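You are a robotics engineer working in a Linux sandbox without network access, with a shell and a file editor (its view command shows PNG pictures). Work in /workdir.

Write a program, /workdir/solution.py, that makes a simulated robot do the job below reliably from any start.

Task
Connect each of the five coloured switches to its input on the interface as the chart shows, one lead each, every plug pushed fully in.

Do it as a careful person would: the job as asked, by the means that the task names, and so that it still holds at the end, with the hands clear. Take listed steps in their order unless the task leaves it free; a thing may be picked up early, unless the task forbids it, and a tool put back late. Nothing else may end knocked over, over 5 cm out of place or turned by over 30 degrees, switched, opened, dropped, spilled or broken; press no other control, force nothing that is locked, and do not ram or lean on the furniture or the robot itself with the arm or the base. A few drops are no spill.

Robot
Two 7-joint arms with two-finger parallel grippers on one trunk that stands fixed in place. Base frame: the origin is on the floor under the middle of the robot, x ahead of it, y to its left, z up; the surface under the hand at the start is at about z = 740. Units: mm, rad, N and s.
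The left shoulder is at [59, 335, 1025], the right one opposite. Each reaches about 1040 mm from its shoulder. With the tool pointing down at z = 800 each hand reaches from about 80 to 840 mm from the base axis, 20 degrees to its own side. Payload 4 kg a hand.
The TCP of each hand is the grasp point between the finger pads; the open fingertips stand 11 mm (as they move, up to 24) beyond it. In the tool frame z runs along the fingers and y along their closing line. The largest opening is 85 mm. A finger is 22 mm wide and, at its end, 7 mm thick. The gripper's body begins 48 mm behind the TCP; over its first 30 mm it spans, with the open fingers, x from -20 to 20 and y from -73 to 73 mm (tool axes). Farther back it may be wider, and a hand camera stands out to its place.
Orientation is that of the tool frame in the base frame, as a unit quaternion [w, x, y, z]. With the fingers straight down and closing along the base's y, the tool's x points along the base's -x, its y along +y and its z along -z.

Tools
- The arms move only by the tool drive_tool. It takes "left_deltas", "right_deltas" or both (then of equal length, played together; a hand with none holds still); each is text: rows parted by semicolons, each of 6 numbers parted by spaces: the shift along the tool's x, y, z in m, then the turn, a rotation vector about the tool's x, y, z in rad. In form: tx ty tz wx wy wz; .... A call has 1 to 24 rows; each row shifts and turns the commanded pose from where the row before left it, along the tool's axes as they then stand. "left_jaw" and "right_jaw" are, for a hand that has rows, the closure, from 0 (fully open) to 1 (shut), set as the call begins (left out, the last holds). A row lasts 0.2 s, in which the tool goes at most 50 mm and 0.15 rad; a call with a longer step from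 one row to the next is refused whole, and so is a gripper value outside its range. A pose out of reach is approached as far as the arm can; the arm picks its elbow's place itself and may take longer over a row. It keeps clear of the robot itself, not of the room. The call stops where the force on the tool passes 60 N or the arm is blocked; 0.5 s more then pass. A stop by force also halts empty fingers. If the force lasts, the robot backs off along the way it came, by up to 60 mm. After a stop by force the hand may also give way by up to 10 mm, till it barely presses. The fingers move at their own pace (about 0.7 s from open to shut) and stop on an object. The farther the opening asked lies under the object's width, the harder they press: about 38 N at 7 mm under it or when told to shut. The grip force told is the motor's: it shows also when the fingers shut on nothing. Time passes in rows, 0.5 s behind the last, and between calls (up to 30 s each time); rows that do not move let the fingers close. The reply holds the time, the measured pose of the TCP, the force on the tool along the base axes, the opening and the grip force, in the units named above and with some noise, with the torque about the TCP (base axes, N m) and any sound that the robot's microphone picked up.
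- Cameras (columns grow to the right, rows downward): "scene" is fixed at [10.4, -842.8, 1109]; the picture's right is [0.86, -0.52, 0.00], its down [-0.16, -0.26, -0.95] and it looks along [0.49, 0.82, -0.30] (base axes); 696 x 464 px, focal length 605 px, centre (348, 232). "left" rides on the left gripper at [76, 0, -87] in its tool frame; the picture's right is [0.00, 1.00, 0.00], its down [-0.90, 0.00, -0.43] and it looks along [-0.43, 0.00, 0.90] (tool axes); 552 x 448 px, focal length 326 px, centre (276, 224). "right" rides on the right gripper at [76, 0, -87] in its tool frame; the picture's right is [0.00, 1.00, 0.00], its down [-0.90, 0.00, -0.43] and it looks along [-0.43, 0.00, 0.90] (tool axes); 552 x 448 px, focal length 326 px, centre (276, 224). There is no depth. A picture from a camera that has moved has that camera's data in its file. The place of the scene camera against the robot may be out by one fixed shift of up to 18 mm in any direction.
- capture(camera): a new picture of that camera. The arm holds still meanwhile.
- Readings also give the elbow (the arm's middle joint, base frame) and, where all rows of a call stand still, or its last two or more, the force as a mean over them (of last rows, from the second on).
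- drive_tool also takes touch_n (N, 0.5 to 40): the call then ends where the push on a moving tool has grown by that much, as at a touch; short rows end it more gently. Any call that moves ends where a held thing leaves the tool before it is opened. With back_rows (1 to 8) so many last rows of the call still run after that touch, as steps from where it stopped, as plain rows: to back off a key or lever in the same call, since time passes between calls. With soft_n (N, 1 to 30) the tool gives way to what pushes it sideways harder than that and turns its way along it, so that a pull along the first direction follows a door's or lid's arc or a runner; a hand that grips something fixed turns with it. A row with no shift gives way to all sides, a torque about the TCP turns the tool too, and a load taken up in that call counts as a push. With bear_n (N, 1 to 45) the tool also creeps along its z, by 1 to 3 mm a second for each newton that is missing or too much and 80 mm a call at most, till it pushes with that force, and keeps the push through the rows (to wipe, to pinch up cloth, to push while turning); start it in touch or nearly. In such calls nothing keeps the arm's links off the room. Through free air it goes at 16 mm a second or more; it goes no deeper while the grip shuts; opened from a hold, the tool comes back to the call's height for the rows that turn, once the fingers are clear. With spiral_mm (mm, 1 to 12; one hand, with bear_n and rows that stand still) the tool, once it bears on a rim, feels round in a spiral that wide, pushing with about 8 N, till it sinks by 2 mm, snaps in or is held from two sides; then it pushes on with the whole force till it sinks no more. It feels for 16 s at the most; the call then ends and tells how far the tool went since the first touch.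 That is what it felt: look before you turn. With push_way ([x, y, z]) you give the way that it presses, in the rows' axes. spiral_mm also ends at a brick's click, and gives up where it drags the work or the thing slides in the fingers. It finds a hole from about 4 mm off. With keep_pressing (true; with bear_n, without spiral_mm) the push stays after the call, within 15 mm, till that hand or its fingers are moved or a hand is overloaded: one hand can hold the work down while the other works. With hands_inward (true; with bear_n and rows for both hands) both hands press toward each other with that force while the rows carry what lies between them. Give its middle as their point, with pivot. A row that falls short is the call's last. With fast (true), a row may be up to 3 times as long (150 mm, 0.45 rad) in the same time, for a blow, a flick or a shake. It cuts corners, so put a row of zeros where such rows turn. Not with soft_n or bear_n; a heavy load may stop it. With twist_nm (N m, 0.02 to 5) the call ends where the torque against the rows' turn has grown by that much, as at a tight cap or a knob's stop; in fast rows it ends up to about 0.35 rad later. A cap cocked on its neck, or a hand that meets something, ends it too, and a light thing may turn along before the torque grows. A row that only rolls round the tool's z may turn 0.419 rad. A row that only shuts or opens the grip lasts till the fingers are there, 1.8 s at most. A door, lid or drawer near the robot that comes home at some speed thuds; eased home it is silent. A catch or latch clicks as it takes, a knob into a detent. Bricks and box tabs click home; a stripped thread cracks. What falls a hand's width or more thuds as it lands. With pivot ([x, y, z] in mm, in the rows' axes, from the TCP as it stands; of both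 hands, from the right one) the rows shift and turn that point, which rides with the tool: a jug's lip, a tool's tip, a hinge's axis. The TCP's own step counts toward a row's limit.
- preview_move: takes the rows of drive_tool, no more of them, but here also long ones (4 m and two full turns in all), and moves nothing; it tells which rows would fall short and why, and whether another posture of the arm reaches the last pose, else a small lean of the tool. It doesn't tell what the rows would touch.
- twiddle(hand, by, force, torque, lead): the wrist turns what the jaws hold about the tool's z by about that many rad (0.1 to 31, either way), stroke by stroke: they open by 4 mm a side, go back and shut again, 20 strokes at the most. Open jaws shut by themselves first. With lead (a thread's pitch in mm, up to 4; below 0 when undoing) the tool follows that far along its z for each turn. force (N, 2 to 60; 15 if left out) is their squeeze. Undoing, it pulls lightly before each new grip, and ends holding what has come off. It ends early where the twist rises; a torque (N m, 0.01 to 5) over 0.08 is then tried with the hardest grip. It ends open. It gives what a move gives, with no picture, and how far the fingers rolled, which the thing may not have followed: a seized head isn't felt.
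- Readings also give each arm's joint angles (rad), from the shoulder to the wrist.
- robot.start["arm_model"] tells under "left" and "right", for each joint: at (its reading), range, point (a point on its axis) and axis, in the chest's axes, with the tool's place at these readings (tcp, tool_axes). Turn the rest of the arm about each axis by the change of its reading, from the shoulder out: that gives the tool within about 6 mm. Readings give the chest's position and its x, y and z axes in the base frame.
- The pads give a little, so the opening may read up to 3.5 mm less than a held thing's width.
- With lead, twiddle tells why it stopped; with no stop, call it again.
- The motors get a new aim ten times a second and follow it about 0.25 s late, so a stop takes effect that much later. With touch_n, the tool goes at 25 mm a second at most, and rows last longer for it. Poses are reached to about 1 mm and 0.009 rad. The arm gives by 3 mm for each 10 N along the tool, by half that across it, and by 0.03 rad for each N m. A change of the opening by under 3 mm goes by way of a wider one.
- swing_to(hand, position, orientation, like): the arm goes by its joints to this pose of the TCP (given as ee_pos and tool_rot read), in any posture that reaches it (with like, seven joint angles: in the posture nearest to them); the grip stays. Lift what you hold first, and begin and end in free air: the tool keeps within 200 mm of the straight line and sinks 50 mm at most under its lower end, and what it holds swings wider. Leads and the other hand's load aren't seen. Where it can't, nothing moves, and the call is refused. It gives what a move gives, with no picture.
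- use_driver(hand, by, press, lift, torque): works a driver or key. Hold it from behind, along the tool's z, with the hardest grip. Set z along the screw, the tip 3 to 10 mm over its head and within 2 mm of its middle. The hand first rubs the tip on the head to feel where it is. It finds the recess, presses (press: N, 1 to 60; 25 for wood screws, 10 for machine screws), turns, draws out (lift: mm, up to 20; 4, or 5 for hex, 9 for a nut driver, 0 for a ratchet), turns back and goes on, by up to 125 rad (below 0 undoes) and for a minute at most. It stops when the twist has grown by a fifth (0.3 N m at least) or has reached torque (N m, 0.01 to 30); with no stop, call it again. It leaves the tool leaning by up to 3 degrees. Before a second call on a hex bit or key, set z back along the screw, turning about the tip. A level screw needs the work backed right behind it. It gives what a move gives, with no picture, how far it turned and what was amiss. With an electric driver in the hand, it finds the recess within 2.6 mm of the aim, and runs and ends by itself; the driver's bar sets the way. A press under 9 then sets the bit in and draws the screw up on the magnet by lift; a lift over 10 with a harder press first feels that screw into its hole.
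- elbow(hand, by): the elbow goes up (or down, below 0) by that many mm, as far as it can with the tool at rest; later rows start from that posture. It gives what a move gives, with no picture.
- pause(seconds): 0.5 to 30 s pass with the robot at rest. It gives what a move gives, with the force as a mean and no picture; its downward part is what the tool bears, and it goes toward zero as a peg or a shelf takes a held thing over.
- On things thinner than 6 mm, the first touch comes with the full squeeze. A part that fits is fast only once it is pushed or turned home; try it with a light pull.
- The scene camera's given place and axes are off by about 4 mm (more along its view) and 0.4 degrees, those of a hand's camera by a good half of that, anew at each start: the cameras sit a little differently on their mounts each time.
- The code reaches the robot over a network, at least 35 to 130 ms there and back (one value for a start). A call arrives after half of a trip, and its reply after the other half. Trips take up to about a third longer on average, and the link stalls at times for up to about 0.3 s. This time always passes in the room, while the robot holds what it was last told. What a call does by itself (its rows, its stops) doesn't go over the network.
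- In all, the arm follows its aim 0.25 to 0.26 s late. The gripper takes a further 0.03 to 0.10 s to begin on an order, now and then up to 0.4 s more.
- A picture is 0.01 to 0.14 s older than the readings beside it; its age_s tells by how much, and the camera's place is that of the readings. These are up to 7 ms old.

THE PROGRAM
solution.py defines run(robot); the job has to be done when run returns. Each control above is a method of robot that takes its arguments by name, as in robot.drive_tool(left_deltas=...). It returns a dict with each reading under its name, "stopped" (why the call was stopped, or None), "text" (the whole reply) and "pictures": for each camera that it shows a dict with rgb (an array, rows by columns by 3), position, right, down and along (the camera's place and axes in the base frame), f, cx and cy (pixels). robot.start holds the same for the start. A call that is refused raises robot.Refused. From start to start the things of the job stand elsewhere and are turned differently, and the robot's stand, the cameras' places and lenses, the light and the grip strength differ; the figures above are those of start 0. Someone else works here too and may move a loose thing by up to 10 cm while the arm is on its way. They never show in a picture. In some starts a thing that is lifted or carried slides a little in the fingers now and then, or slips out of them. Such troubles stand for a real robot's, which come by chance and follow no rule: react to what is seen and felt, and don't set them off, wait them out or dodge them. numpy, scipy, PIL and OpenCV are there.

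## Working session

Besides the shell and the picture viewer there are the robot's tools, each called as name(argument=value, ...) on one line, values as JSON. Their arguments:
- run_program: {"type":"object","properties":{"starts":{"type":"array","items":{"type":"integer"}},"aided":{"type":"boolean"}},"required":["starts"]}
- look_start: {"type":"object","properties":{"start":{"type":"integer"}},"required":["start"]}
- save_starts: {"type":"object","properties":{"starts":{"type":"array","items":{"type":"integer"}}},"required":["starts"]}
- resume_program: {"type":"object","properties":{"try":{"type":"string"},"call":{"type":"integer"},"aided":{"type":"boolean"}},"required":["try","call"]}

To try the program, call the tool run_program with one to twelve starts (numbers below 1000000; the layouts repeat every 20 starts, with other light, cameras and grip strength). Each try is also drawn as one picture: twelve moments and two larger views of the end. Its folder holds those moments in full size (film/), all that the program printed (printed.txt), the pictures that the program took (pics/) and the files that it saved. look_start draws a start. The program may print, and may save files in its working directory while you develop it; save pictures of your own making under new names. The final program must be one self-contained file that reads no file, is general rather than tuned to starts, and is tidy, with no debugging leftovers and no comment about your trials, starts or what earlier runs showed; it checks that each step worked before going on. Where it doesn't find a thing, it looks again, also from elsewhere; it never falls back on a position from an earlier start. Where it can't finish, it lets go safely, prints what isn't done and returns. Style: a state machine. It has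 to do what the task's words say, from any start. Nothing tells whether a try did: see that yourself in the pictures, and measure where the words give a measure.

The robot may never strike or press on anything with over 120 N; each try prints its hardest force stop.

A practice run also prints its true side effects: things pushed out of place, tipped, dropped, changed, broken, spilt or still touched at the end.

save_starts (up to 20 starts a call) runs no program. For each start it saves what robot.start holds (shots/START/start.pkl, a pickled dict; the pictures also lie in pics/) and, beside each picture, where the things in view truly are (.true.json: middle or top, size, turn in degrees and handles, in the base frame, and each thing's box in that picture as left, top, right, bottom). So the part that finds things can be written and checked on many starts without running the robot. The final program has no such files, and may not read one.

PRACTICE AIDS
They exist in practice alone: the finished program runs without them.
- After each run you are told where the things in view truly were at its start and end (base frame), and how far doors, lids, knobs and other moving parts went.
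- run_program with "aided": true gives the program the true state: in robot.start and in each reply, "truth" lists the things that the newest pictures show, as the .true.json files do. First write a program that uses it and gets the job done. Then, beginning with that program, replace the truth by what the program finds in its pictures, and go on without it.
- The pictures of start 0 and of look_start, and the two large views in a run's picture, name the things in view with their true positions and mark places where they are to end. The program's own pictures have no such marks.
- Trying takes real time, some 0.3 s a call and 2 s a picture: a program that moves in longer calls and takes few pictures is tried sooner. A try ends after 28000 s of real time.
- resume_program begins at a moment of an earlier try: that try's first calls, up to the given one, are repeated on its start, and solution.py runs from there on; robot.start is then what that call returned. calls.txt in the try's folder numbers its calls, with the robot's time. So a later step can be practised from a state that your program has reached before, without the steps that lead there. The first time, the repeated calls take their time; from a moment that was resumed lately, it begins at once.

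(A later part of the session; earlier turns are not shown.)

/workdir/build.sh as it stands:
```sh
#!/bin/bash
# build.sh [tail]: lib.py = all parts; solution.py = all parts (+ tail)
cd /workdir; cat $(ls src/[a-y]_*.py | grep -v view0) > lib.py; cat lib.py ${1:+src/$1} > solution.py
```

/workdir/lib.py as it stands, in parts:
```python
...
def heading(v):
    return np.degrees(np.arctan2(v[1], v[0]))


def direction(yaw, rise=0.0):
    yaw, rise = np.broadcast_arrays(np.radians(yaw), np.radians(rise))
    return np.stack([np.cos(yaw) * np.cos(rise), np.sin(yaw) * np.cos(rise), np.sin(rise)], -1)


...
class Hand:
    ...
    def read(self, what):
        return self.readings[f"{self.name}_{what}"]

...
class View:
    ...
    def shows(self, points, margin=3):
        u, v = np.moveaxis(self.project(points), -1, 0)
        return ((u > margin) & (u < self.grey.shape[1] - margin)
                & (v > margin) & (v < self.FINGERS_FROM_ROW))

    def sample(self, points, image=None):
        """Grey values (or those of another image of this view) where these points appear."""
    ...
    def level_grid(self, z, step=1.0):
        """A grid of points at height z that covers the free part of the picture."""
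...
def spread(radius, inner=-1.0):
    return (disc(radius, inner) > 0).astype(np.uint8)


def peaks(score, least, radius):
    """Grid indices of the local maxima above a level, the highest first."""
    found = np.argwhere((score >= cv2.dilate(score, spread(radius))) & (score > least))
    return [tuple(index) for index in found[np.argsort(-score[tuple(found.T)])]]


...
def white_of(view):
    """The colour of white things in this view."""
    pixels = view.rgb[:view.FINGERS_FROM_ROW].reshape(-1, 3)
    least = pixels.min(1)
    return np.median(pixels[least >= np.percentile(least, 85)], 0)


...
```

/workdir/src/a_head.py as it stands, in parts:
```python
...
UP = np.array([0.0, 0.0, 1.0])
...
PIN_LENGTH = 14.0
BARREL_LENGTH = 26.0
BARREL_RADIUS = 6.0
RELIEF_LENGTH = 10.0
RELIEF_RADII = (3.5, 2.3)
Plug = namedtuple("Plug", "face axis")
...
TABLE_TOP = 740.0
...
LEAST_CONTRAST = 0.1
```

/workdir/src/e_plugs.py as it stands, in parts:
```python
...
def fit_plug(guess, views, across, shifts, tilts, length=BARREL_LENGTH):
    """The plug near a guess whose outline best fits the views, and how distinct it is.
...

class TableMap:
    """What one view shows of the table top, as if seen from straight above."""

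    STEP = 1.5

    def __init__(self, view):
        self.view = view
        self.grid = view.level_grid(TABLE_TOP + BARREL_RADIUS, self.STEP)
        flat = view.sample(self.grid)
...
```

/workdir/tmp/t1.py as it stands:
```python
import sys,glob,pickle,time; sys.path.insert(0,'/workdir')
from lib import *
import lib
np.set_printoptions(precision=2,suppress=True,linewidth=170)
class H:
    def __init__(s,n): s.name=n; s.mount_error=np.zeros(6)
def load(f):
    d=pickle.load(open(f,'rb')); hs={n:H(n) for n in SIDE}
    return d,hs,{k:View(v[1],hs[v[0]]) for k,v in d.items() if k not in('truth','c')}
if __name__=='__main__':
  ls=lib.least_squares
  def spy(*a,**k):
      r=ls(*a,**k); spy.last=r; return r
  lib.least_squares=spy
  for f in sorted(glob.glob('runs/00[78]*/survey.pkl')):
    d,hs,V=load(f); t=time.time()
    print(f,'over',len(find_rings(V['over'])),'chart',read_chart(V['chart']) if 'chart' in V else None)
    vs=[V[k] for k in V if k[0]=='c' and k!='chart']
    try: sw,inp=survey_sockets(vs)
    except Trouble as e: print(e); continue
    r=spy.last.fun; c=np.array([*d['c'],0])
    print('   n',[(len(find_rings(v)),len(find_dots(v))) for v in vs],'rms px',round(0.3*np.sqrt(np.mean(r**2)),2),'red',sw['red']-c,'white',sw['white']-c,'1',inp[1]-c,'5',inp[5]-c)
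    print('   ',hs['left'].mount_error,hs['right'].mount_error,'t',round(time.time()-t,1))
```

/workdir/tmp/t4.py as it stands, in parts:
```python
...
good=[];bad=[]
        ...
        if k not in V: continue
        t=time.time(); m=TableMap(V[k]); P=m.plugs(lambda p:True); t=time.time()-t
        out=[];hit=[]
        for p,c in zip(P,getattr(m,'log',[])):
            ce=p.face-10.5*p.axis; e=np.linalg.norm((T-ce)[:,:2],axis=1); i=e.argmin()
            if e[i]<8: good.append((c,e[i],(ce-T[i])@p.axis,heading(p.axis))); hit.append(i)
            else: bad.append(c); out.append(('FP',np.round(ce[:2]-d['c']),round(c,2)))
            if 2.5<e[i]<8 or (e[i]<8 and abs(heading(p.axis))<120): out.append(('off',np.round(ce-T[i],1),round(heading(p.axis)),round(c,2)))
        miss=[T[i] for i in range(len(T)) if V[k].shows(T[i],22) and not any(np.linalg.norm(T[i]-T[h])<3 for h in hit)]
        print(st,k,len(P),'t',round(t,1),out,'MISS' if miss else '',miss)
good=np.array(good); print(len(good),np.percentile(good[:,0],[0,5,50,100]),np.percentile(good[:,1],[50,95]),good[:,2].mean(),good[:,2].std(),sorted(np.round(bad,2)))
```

View /workdir/tmp/v.png

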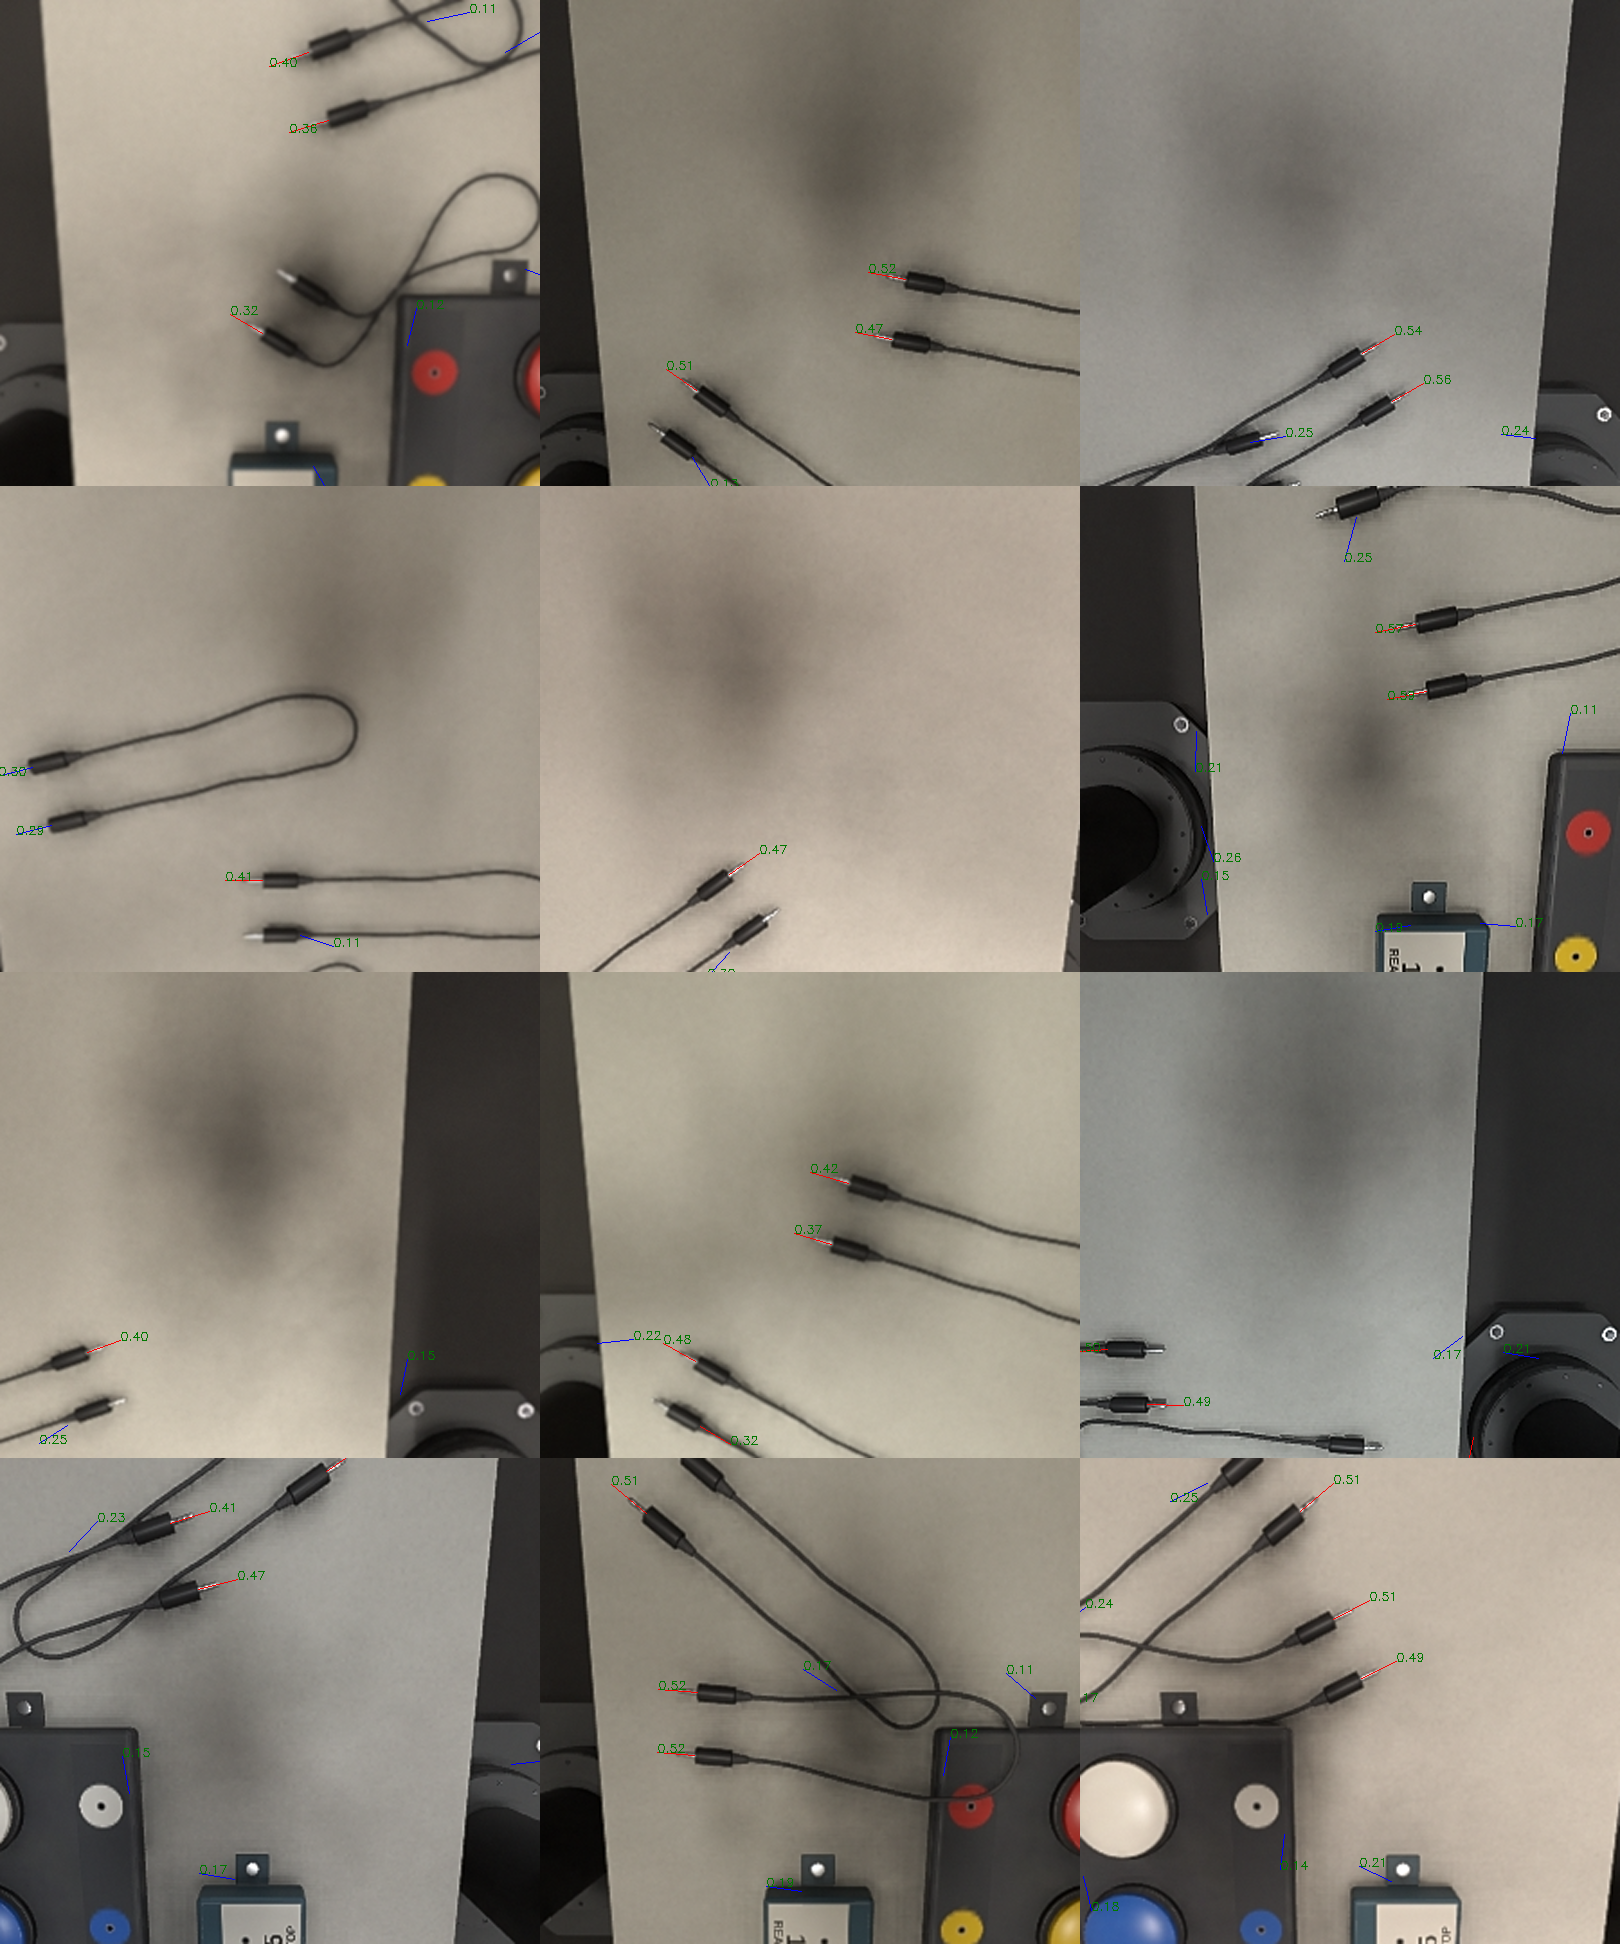

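```bash
cd /workdir; python - <<'E'
s=open('src/e_plugs.py').read()
i=s.index('class TableMap')
s=s[:i]+'''def plug_pattern(yaw, step):
    """A plug and the start of its cable as seen from above, and the window in which that counts."""
    span = np.arange(-27, 28) * step
    x, y = np.meshgrid(span, span, indexing="ij")
    ahead = np.cos(np.radians(yaw)) * x + np.sin(np.radians(yaw)) * y - BARREL_LENGTH / 2
    aside = np.abs(np.cos(np.radians(yaw)) * y - np.sin(np.radians(yaw)) * x)
    behind = [0, 0.01, BARREL_LENGTH, BARREL_LENGTH + 0.01, BARREL_LENGTH + RELIEF_LENGTH, 40]
    radius = np.interp(-ahead, behind, [-1, BARREL_RADIUS, BARREL_RADIUS, *RELIEF_RADII, 1.4])
    shape = cv2.GaussianBlur(np.clip((radius - aside) / step + 0.5, 0, 1), (0, 0), 0.6)
    is_pin = (ahead > 0) & (ahead < PIN_LENGTH + 2) & (aside < 3)
    window = ((ahead > -50) & (ahead < 24) & (aside < np.where(abs(ahead + 13) < 18, 11, 6)) & ~is_pin)
    shape = (shape - shape[window].mean()) / shape[window].std()
    return np.float32(shape * window / window.sum()), np.float32(window / window.sum())


class TableMap:
    """What one view shows of the table top, as if seen from straight above."""

    STEP = 1.5

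    def __init__(self, view):
        self.view = view
        self.grid = view.level_grid(TABLE_TOP + BARREL_RADIUS, self.STEP)
        flat = view.sample(self.grid)
        ground = cv2.morphologyEx(flat, cv2.MORPH_CLOSE, spread(8))
        self.brightness = np.where(view.shows(self.grid), ground / white_of(view).mean(), 0)
        self.dark = np.float32(np.where(self.brightness > 0.2, 1 - flat / (ground + 1), 0))

    def at(self, layer, points, beyond=0.0):
        cells = (points[..., :2] - self.grid[0, 0, :2]) / self.STEP
        return map_coordinates(np.float32(layer), np.moveaxis(cells, -1, 0), order=1, cval=beyond)

    def plugs(self):
        """The plugs that lie in full view."""
        yaws, likeness = np.arange(0, 360, 7.5), []
        for yaw in yaws:
            shape, window = plug_pattern(yaw, self.STEP)
            match, mean, square = (cv2.filter2D(layer, -1, kernel) for layer, kernel in (
                (self.dark, shape), (self.dark, window), (self.dark ** 2, window)))
            likeness.append(match / np.sqrt(np.maximum(square - mean ** 2, 0) + 0.005))
        found = []
        for index in peaks(np.max(likeness, 0), 0.55, 6):
            axis = direction(yaws[np.argmax([layer[index] for layer in likeness])])
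            guess = Plug(self.grid[index] + axis * BARREL_LENGTH / 2, axis)
            if self.view.shows(guess.face + np.outer([10, -45], axis), 6).all():
                plug, contrast = fit_plug(guess, [self.view], UP, (3, 0, 2), (0, 8))
                if contrast > LEAST_CONTRAST:
                    found.append(plug)
                    self.log = getattr(self, "log", []) + [(contrast,np.max(likeness, 0)[index])]
        return found


def middle_of(plug):
    return plug.face - plug.axis * BARREL_LENGTH / 2
'''
open('src/e_plugs.py','w').write(s)
s=open('tmp/t4.py').read()
s=s.replace("m.plugs(lambda p:True)","m.plugs()").replace("for p,c in zip","for p,(c,l) in zip").replace("heading(p.axis))); hit","l)); hit").replace("round(c,2)","round(float(c),2),round(float(l),2)").replace("sorted(np.round(bad,2))","np.percentile(good[:,3],[0,2,5,50,100])").replace("T[i],22)","T[i],26)").replace("        print(st,k","        if out or miss: print(st,k")
open('tmp/t4.py','w').write(s)
E
./build.sh; time python tmp/t4.py
```

```text
1 s0left 11 t 2.4 [('FP', array([-210.,  165.]), 0.17, 0.73), ('FP', array([ 32., 165.]), 0.11, 0.67), ('FP', array([ 82., 361.]), 0.21, 0.62), ('FP', array([119., 190.]), 0.11, 0.6), ('FP', array([ 98., 239.]), 0.16, 0.58), ('FP', array([ 27., 221.]), 0.2, 0.57), ('FP', array([152., 376.]), 0.11, 0.57)]  []
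1 s1left 8 t 2.0 [('FP', array([-306.,  389.]), 0.12, 0.73), ('FP', array([ 69., 360.]), 0.12, 0.73), ('FP', array([-210.,  360.]), 0.15, 0.66), ('FP', array([ 81., 410.]), 0.13, 0.57), ('FP', array([158., 390.]), 0.1, 0.56)]  []
1 s0right 9 t 2.1 [('FP', array([  32., -169.]), 0.16, 0.73), ('FP', array([-209., -232.]), 0.12, 0.61), ('FP', array([ 178., -129.]), 0.1, 0.59), ('FP', array([ 177., -190.]), 0.11, 0.56), ('FP', array([ 149., -319.]), 0.13, 0.55)]  []
1 s1right 5 t 1.6 [('FP', array([-209., -380.]), 0.26, 0.78), ('FP', array([-209., -420.]), 0.16, 0.67), ('FP', array([ 179., -371.]), 0.12, 0.56), ('FP', array([ 167., -376.]), 0.1, 0.56)]  []
17 s0left 10 t 2.4 [('FP', array([  1., 251.]), 0.15, 0.64), ('FP', array([-36., 167.]), 0.21, 0.63), ('FP', array([ 33., 164.]), 0.11, 0.59), ('FP', array([125., 190.]), 0.17, 0.57), ('FP', array([201., 369.]), 0.1, 0.56)]  []
17 s1left 5 t 1.2 [('FP', array([-211.,  390.]), 0.22, 0.77), ('FP', array([211., 358.]), 0.13, 0.58), ('FP', array([-211.,  431.]), 0.13, 0.56)]  []
17 s0right 12 t 1.9 [('FP', array([-211., -152.]), 0.24, 0.76), ('FP', array([  32., -167.]), 0.13, 0.68), ('FP', array([-210., -192.]), 0.16, 0.63), ('FP', array([  97., -240.]), 0.18, 0.61), ('FP', array([ 183., -139.]), 0.1, 0.58), ('FP', array([ 142., -296.]), 0.14, 0.58), ('FP', array([  15., -259.]), 0.13, 0.57), ('FP', array([  26., -288.]), 0.12, 0.56)]  []
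17 s1right 1 t 1.0 [('FP', array([-176., -625.]), 0.12, 0.6)]  []
13 s0left 11 t 1.9 [('FP', array([ 99., 240.]), 0.18, 0.7), ('FP', array([-73., 104.]), 0.19, 0.67), ('FP', array([-23., 104.]), 0.17, 0.65), ('FP', array([-38., 104.]), 0.15, 0.64), ('FP', array([146., 110.]), 0.14, 0.6), ('FP', array([138., 108.]), 0.14, 0.59), ('FP', array([ 33., 159.]), 0.11, 0.58), ('FP', array([121.,  99.]), 0.13, 0.57)]  []
13 s1left 6 t 1.2 [('FP', array([ 98., 436.]), 0.19, 0.63), ('FP', array([116., 401.]), 0.11, 0.56)]  []
13 s0right 9 t 1.5 [('FP', array([  31., -163.]), 0.14, 0.74), ('FP', array([ 175., -135.]), 0.13, 0.64), ('FP', array([ -75., -104.]), 0.12, 0.64), ('FP', array([ -24., -104.]), 0.11, 0.63), ('FP', array([ 176., -197.]), 0.17, 0.59), ('FP', array([ 122., -101.]), 0.16, 0.58), ('FP', array([ -52., -128.]), 0.12, 0.55)]  []
13 s1right 3 t 1.2 [('FP', array([-322., -417.]), 0.16, 0.67)]  []
19 s0left 12 t 2.0 [('FP', array([121.,  98.]), 0.22, 0.67), ('FP', array([-76., 104.]), 0.19, 0.67), ('FP', array([-25., 104.]), 0.22, 0.64), ('FP', array([-210.,  200.]), 0.13, 0.61), ('FP', array([-17., 235.]), 0.16, 0.57), ('FP', array([125., 190.]), 0.22, 0.57), ('FP', array([-31., 236.]), 0.17, 0.56), ('FP', array([ 30., 166.]), 0.12, 0.56), ('FP', array([169., 105.]), 0.11, 0.55)]  []
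19 s1left 6 t 1.5 [('FP', array([-210.,  353.]), 0.27, 0.77), ('FP', array([-210.,  394.]), 0.15, 0.59), ('FP', array([189., 379.]), 0.13, 0.56)] MISS [array([312., 318., 746.])]
19 s0right 10 t 2.3 [('FP', array([  32., -171.]), 0.16, 0.76), ('FP', array([ 130., -105.]), 0.16, 0.7), ('FP', array([-210., -187.]), 0.14, 0.69), ('FP', array([ -76., -105.]), 0.17, 0.66), ('FP', array([ 176., -132.]), 0.11, 0.61), ('FP', array([ -24., -105.]), 0.16, 0.59), ('FP', array([-210., -227.]), 0.14, 0.59), ('FP', array([ 176., -202.]), 0.13, 0.58)]  []
19 s1right 7 t 1.4 [('FP', array([-210., -382.]), 0.16, 0.69), ('FP', array([-210., -340.]), 0.24, 0.65), ('FP', array([ 184., -392.]), 0.1, 0.58), ('FP', array([ 183., -346.]), 0.11, 0.56)]  []
2 s0left 14 t 2.0 [('FP', array([144., 107.]), 0.18, 0.65), ('FP', array([-54., 104.]), 0.17, 0.62), ('FP', array([ 37., 213.]), 0.12, 0.61), ('FP', array([-23., 104.]), 0.18, 0.61), ('FP', array([-210.,  203.]), 0.12, 0.61), ('FP', array([-76., 103.]), 0.21, 0.6), ('FP', array([121., 185.]), 0.19, 0.59), ('FP', array([ 33., 165.]), 0.11, 0.58), ('FP', array([-81., 343.]), 0.12, 0.57), ('FP', array([138., 198.]), 0.15, 0.57), ('FP', array([ 43., 362.]), 0.1, 0.56)]  []
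2 s1left 9 t 1.7 [('FP', array([-210.,  353.]), 0.23, 0.78), ('FP', array([-210.,  395.]), 0.15, 0.6), ('FP', array([ 21., 398.]), 0.13, 0.58), ('FP', array([202., 361.]), 0.11, 0.57), ('FP', array([184., 357.]), 0.1, 0.55)]  []
2 s0right 15 t 2.0 [('off', array([ 2. , -2.7,  0. ]), -165, 0.41, 0.76), ('FP', array([  32., -167.]), 0.15, 0.71), ('FP', array([-209., -191.]), 0.15, 0.68), ('FP', array([ -76., -105.]), 0.12, 0.62), ('FP', array([  83., -312.]), 0.21, 0.62), ('FP', array([ 145., -111.]), 0.15, 0.6), ('FP', array([  70., -321.]), 0.23, 0.6), ('FP', array([-209., -231.]), 0.15, 0.6), ('FP', array([ 179., -140.]), 0.12, 0.59), ('FP', array([ 176., -279.]), 0.13, 0.59), ('FP', array([ 141., -246.]), 0.11, 0.57), ('FP', array([ -47., -114.]), 0.17, 0.57), ('FP', array([ 181., -189.]), 0.1, 0.56), ('FP', array([ -24., -106.]), 0.18, 0.56)]  []
2 s1right 5 t 1.3 [('FP', array([-208., -342.]), 0.24, 0.72), ('FP', array([-209., -382.]), 0.15, 0.65), ('off', array([ 0.9, -2.9,  0. ]), -174, 0.42, 0.59)]  []
24 s0left 10 t 1.7 [('FP', array([-73., 103.]), 0.18, 0.7), ('FP', array([-39., 104.]), 0.17, 0.67), ('FP', array([ 33., 158.]), 0.1, 0.64), ('FP', array([140., 110.]), 0.12, 0.62), ('FP', array([ 31., 223.]), 0.12, 0.61), ('FP', array([ 27., 234.]), 0.12, 0.6), ('FP', array([172., 326.]), 0.1, 0.58)]  []
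24 s1left 6 t 1.4 [('FP', array([ 24., 497.]), 0.1, 0.57), ('FP', array([ 46., 462.]), 0.14, 0.56)]  []
24 s0right 13 t 1.8 [('FP', array([  30., -173.]), 0.12, 0.78), ('FP', array([ 236., -121.]), 0.12, 0.7), ('FP', array([ 174., -132.]), 0.15, 0.67), ('FP', array([ -75., -106.]), 0.15, 0.65), ('FP', array([ 188., -267.]), 0.23, 0.63), ('FP', array([ 174., -193.]), 0.14, 0.61), ('FP', array([ -43., -106.]), 0.15, 0.59), ('FP', array([ -26., -106.]), 0.14, 0.58), ('FP', array([ 191., -235.]), 0.18, 0.58), ('FP', array([ 142., -109.]), 0.13, 0.56)]  []
24 s1right 1 t 1.0 [] MISS [array([ 437., -360.,  746.])]
38 s0left 10 t 1.8 [('off', array([-2. , -1.9,  0. ]), -143, 0.5, 0.91), ('FP', array([250., 112.]), 0.15, 0.69), ('FP', array([-75., 102.]), 0.23, 0.67), ('FP', array([299., 101.]), 0.11, 0.66), ('FP', array([-25., 103.]), 0.22, 0.66), ('FP', array([135., 105.]), 0.18, 0.58), ('FP', array([ 31., 160.]), 0.1, 0.58), ('FP', array([176., 137.]), 0.1, 0.56)]  []
38 s1left 4 t 2.0 [('FP', array([-323.,  383.]), 0.14, 0.75)]  []
38 s0right 12 t 2.5 [('FP', array([  31., -168.]), 0.13, 0.78), ('FP', array([ -76., -103.]), 0.17, 0.66), ('FP', array([ 176., -130.]), 0.16, 0.64), ('FP', array([ -25., -103.]), 0.18, 0.63), ('FP', array([ -37., -104.]), 0.17, 0.62), ('FP', array([ 176., -200.]), 0.18, 0.61), ('FP', array([ 133., -104.]), 0.2, 0.58), ('FP', array([120., -98.]), 0.19, 0.57), ('FP', array([ 105., -231.]), 0.13, 0.57), ('FP', array([-205., -151.]), 0.11, 0.56)]  []
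5 s0left 12 t 2.4 [('FP', array([-226.,  211.]), 0.26, 0.72), ('FP', array([-206.,  168.]), 0.31, 0.67), ('FP', array([-74., 104.]), 0.24, 0.66), ('FP', array([ 32., 209.]), 0.1, 0.65), ('FP', array([136., 105.]), 0.25, 0.65), ('FP', array([-207.,  177.]), 0.24, 0.64), ('FP', array([-22., 105.]), 0.24, 0.64), ('FP', array([-202.,  243.]), 0.13, 0.6), ('FP', array([130., 190.]), 0.23, 0.56), ('FP', array([117., 168.]), 0.32, 0.56)]  []
5 s1left 7 t 1.5 [('FP', array([-202.,  399.]), 0.1, 0.65), ('FP', array([-235.,  370.]), 0.29, 0.65), ('FP', array([-252.,  374.]), 0.25, 0.62)]  []
5 s0right 18 t 2.4 [('FP', array([ 129., -102.]), 0.17, 0.73), ('FP', array([-206., -126.]), 0.26, 0.69), ('FP', array([  33., -171.]), 0.15, 0.67), ('FP', array([ -24., -107.]), 0.2, 0.64), ('FP', array([ -74., -106.]), 0.2, 0.64), ('FP', array([ 142., -252.]), 0.18, 0.62), ('FP', array([ -54., -106.]), 0.19, 0.62), ('FP', array([  98., -222.]), 0.15, 0.6), ('FP', array([-260., -211.]), 0.11, 0.59), ('FP', array([ 177., -209.]), 0.25, 0.58), ('FP', array([ 179., -195.]), 0.16, 0.57), ('FP', array([ 117., -186.]), 0.21, 0.56), ('FP', array([ 116., -163.]), 0.14, 0.56), ('FP', array([ 171., -215.]), 0.13, 0.56), ('FP', array([ 138., -289.]), 0.11, 0.55)]  []
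5 s1right 3 t 1.3 [('FP', array([-355., -401.]), 0.13, 0.72), ('FP', array([-265., -364.]), 0.12, 0.67)] MISS [array([ 520., -413.,  746.])]
8 s0left 13 t 2.3 [('FP', array([-75., 106.]), 0.19, 0.67), ('FP', array([139., 109.]), 0.15, 0.63), ('FP', array([ 15., 238.]), 0.23, 0.62), ('FP', array([-42., 106.]), 0.16, 0.62), ('FP', array([-24., 106.]), 0.18, 0.62), ('FP', array([ 33., 175.]), 0.13, 0.59), ('FP', array([-28., 267.]), 0.21, 0.58), ('FP', array([124., 194.]), 0.15, 0.55), ('FP', array([120., 186.]), 0.15, 0.55), ('FP', array([-34., 228.]), 0.11, 0.55)]  []
8 s1left 6 t 1.4 [('FP', array([-208.,  392.]), 0.22, 0.76), ('FP', array([145., 408.]), 0.12, 0.57), ('FP', array([-72., 350.]), 0.12, 0.55)] MISS [array([316., 219., 746.])]
8 s0right 11 t 1.9 [('FP', array([-209., -152.]), 0.3, 0.8), ('FP', array([  32., -168.]), 0.14, 0.69), ('FP', array([ -75., -105.]), 0.22, 0.65), ('FP', array([ 130., -104.]), 0.19, 0.64), ('FP', array([-208., -192.]), 0.17, 0.62), ('FP', array([ -45., -105.]), 0.14, 0.6), ('FP', array([ 181., -140.]), 0.12, 0.59), ('FP', array([  37., -214.]), 0.13, 0.57), ('FP', array([ -24., -105.]), 0.19, 0.55)]  []
8 s1right 5 t 1.7 [('FP', array([-208., -346.]), 0.2, 0.76), ('FP', array([-304., -355.]), 0.21, 0.65), ('FP', array([ 134., -380.]), 0.13, 0.56)]  []
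9 s0left 10 t 1.8 [('FP', array([-235.,  161.]), 0.28, 0.68), ('FP', array([-75., 104.]), 0.23, 0.67), ('FP', array([136., 105.]), 0.25, 0.64), ('FP', array([-23., 105.]), 0.25, 0.64), ('FP', array([128., 190.]), 0.25, 0.57), ('FP', array([117., 159.]), 0.28, 0.57)]  []
9 s1left 5 t 1.3 [('FP', array([-356.,  389.]), 0.16, 0.76), ('FP', array([-397.,  389.]), 0.14, 0.61), ('FP', array([-269.,  358.]), 0.1, 0.6)]  []
9 s0right 13 t 1.8 [('FP', array([-209., -183.]), 0.22, 0.68), ('FP', array([-236., -228.]), 0.18, 0.67), ('FP', array([-205., -249.]), 0.18, 0.66), ('FP', array([ -27., -105.]), 0.22, 0.65), ('FP', array([-213., -159.]), 0.22, 0.65), ('FP', array([  30., -209.]), 0.12, 0.63), ('FP', array([ -76., -105.]), 0.26, 0.63), ('FP', array([  33., -171.]), 0.14, 0.61), ('FP', array([ 115., -162.]), 0.16, 0.58), ('FP', array([ 115., -176.]), 0.28, 0.56)]  []
9 s1right 5 t 1.3 [('FP', array([-260., -379.]), 0.21, 0.73), ('FP', array([-265., -419.]), 0.11, 0.68), ('FP', array([-204., -403.]), 0.17, 0.66)]  []
109 [0.25 0.35 0.48 0.59] [1.07 2.18] 0.3156743786327855 0.8631748054556494 [0.59 0.7  0.83 0.89 0.93]
real	1m12.148s
user	1m11.667s
sys	0m0.528s
```

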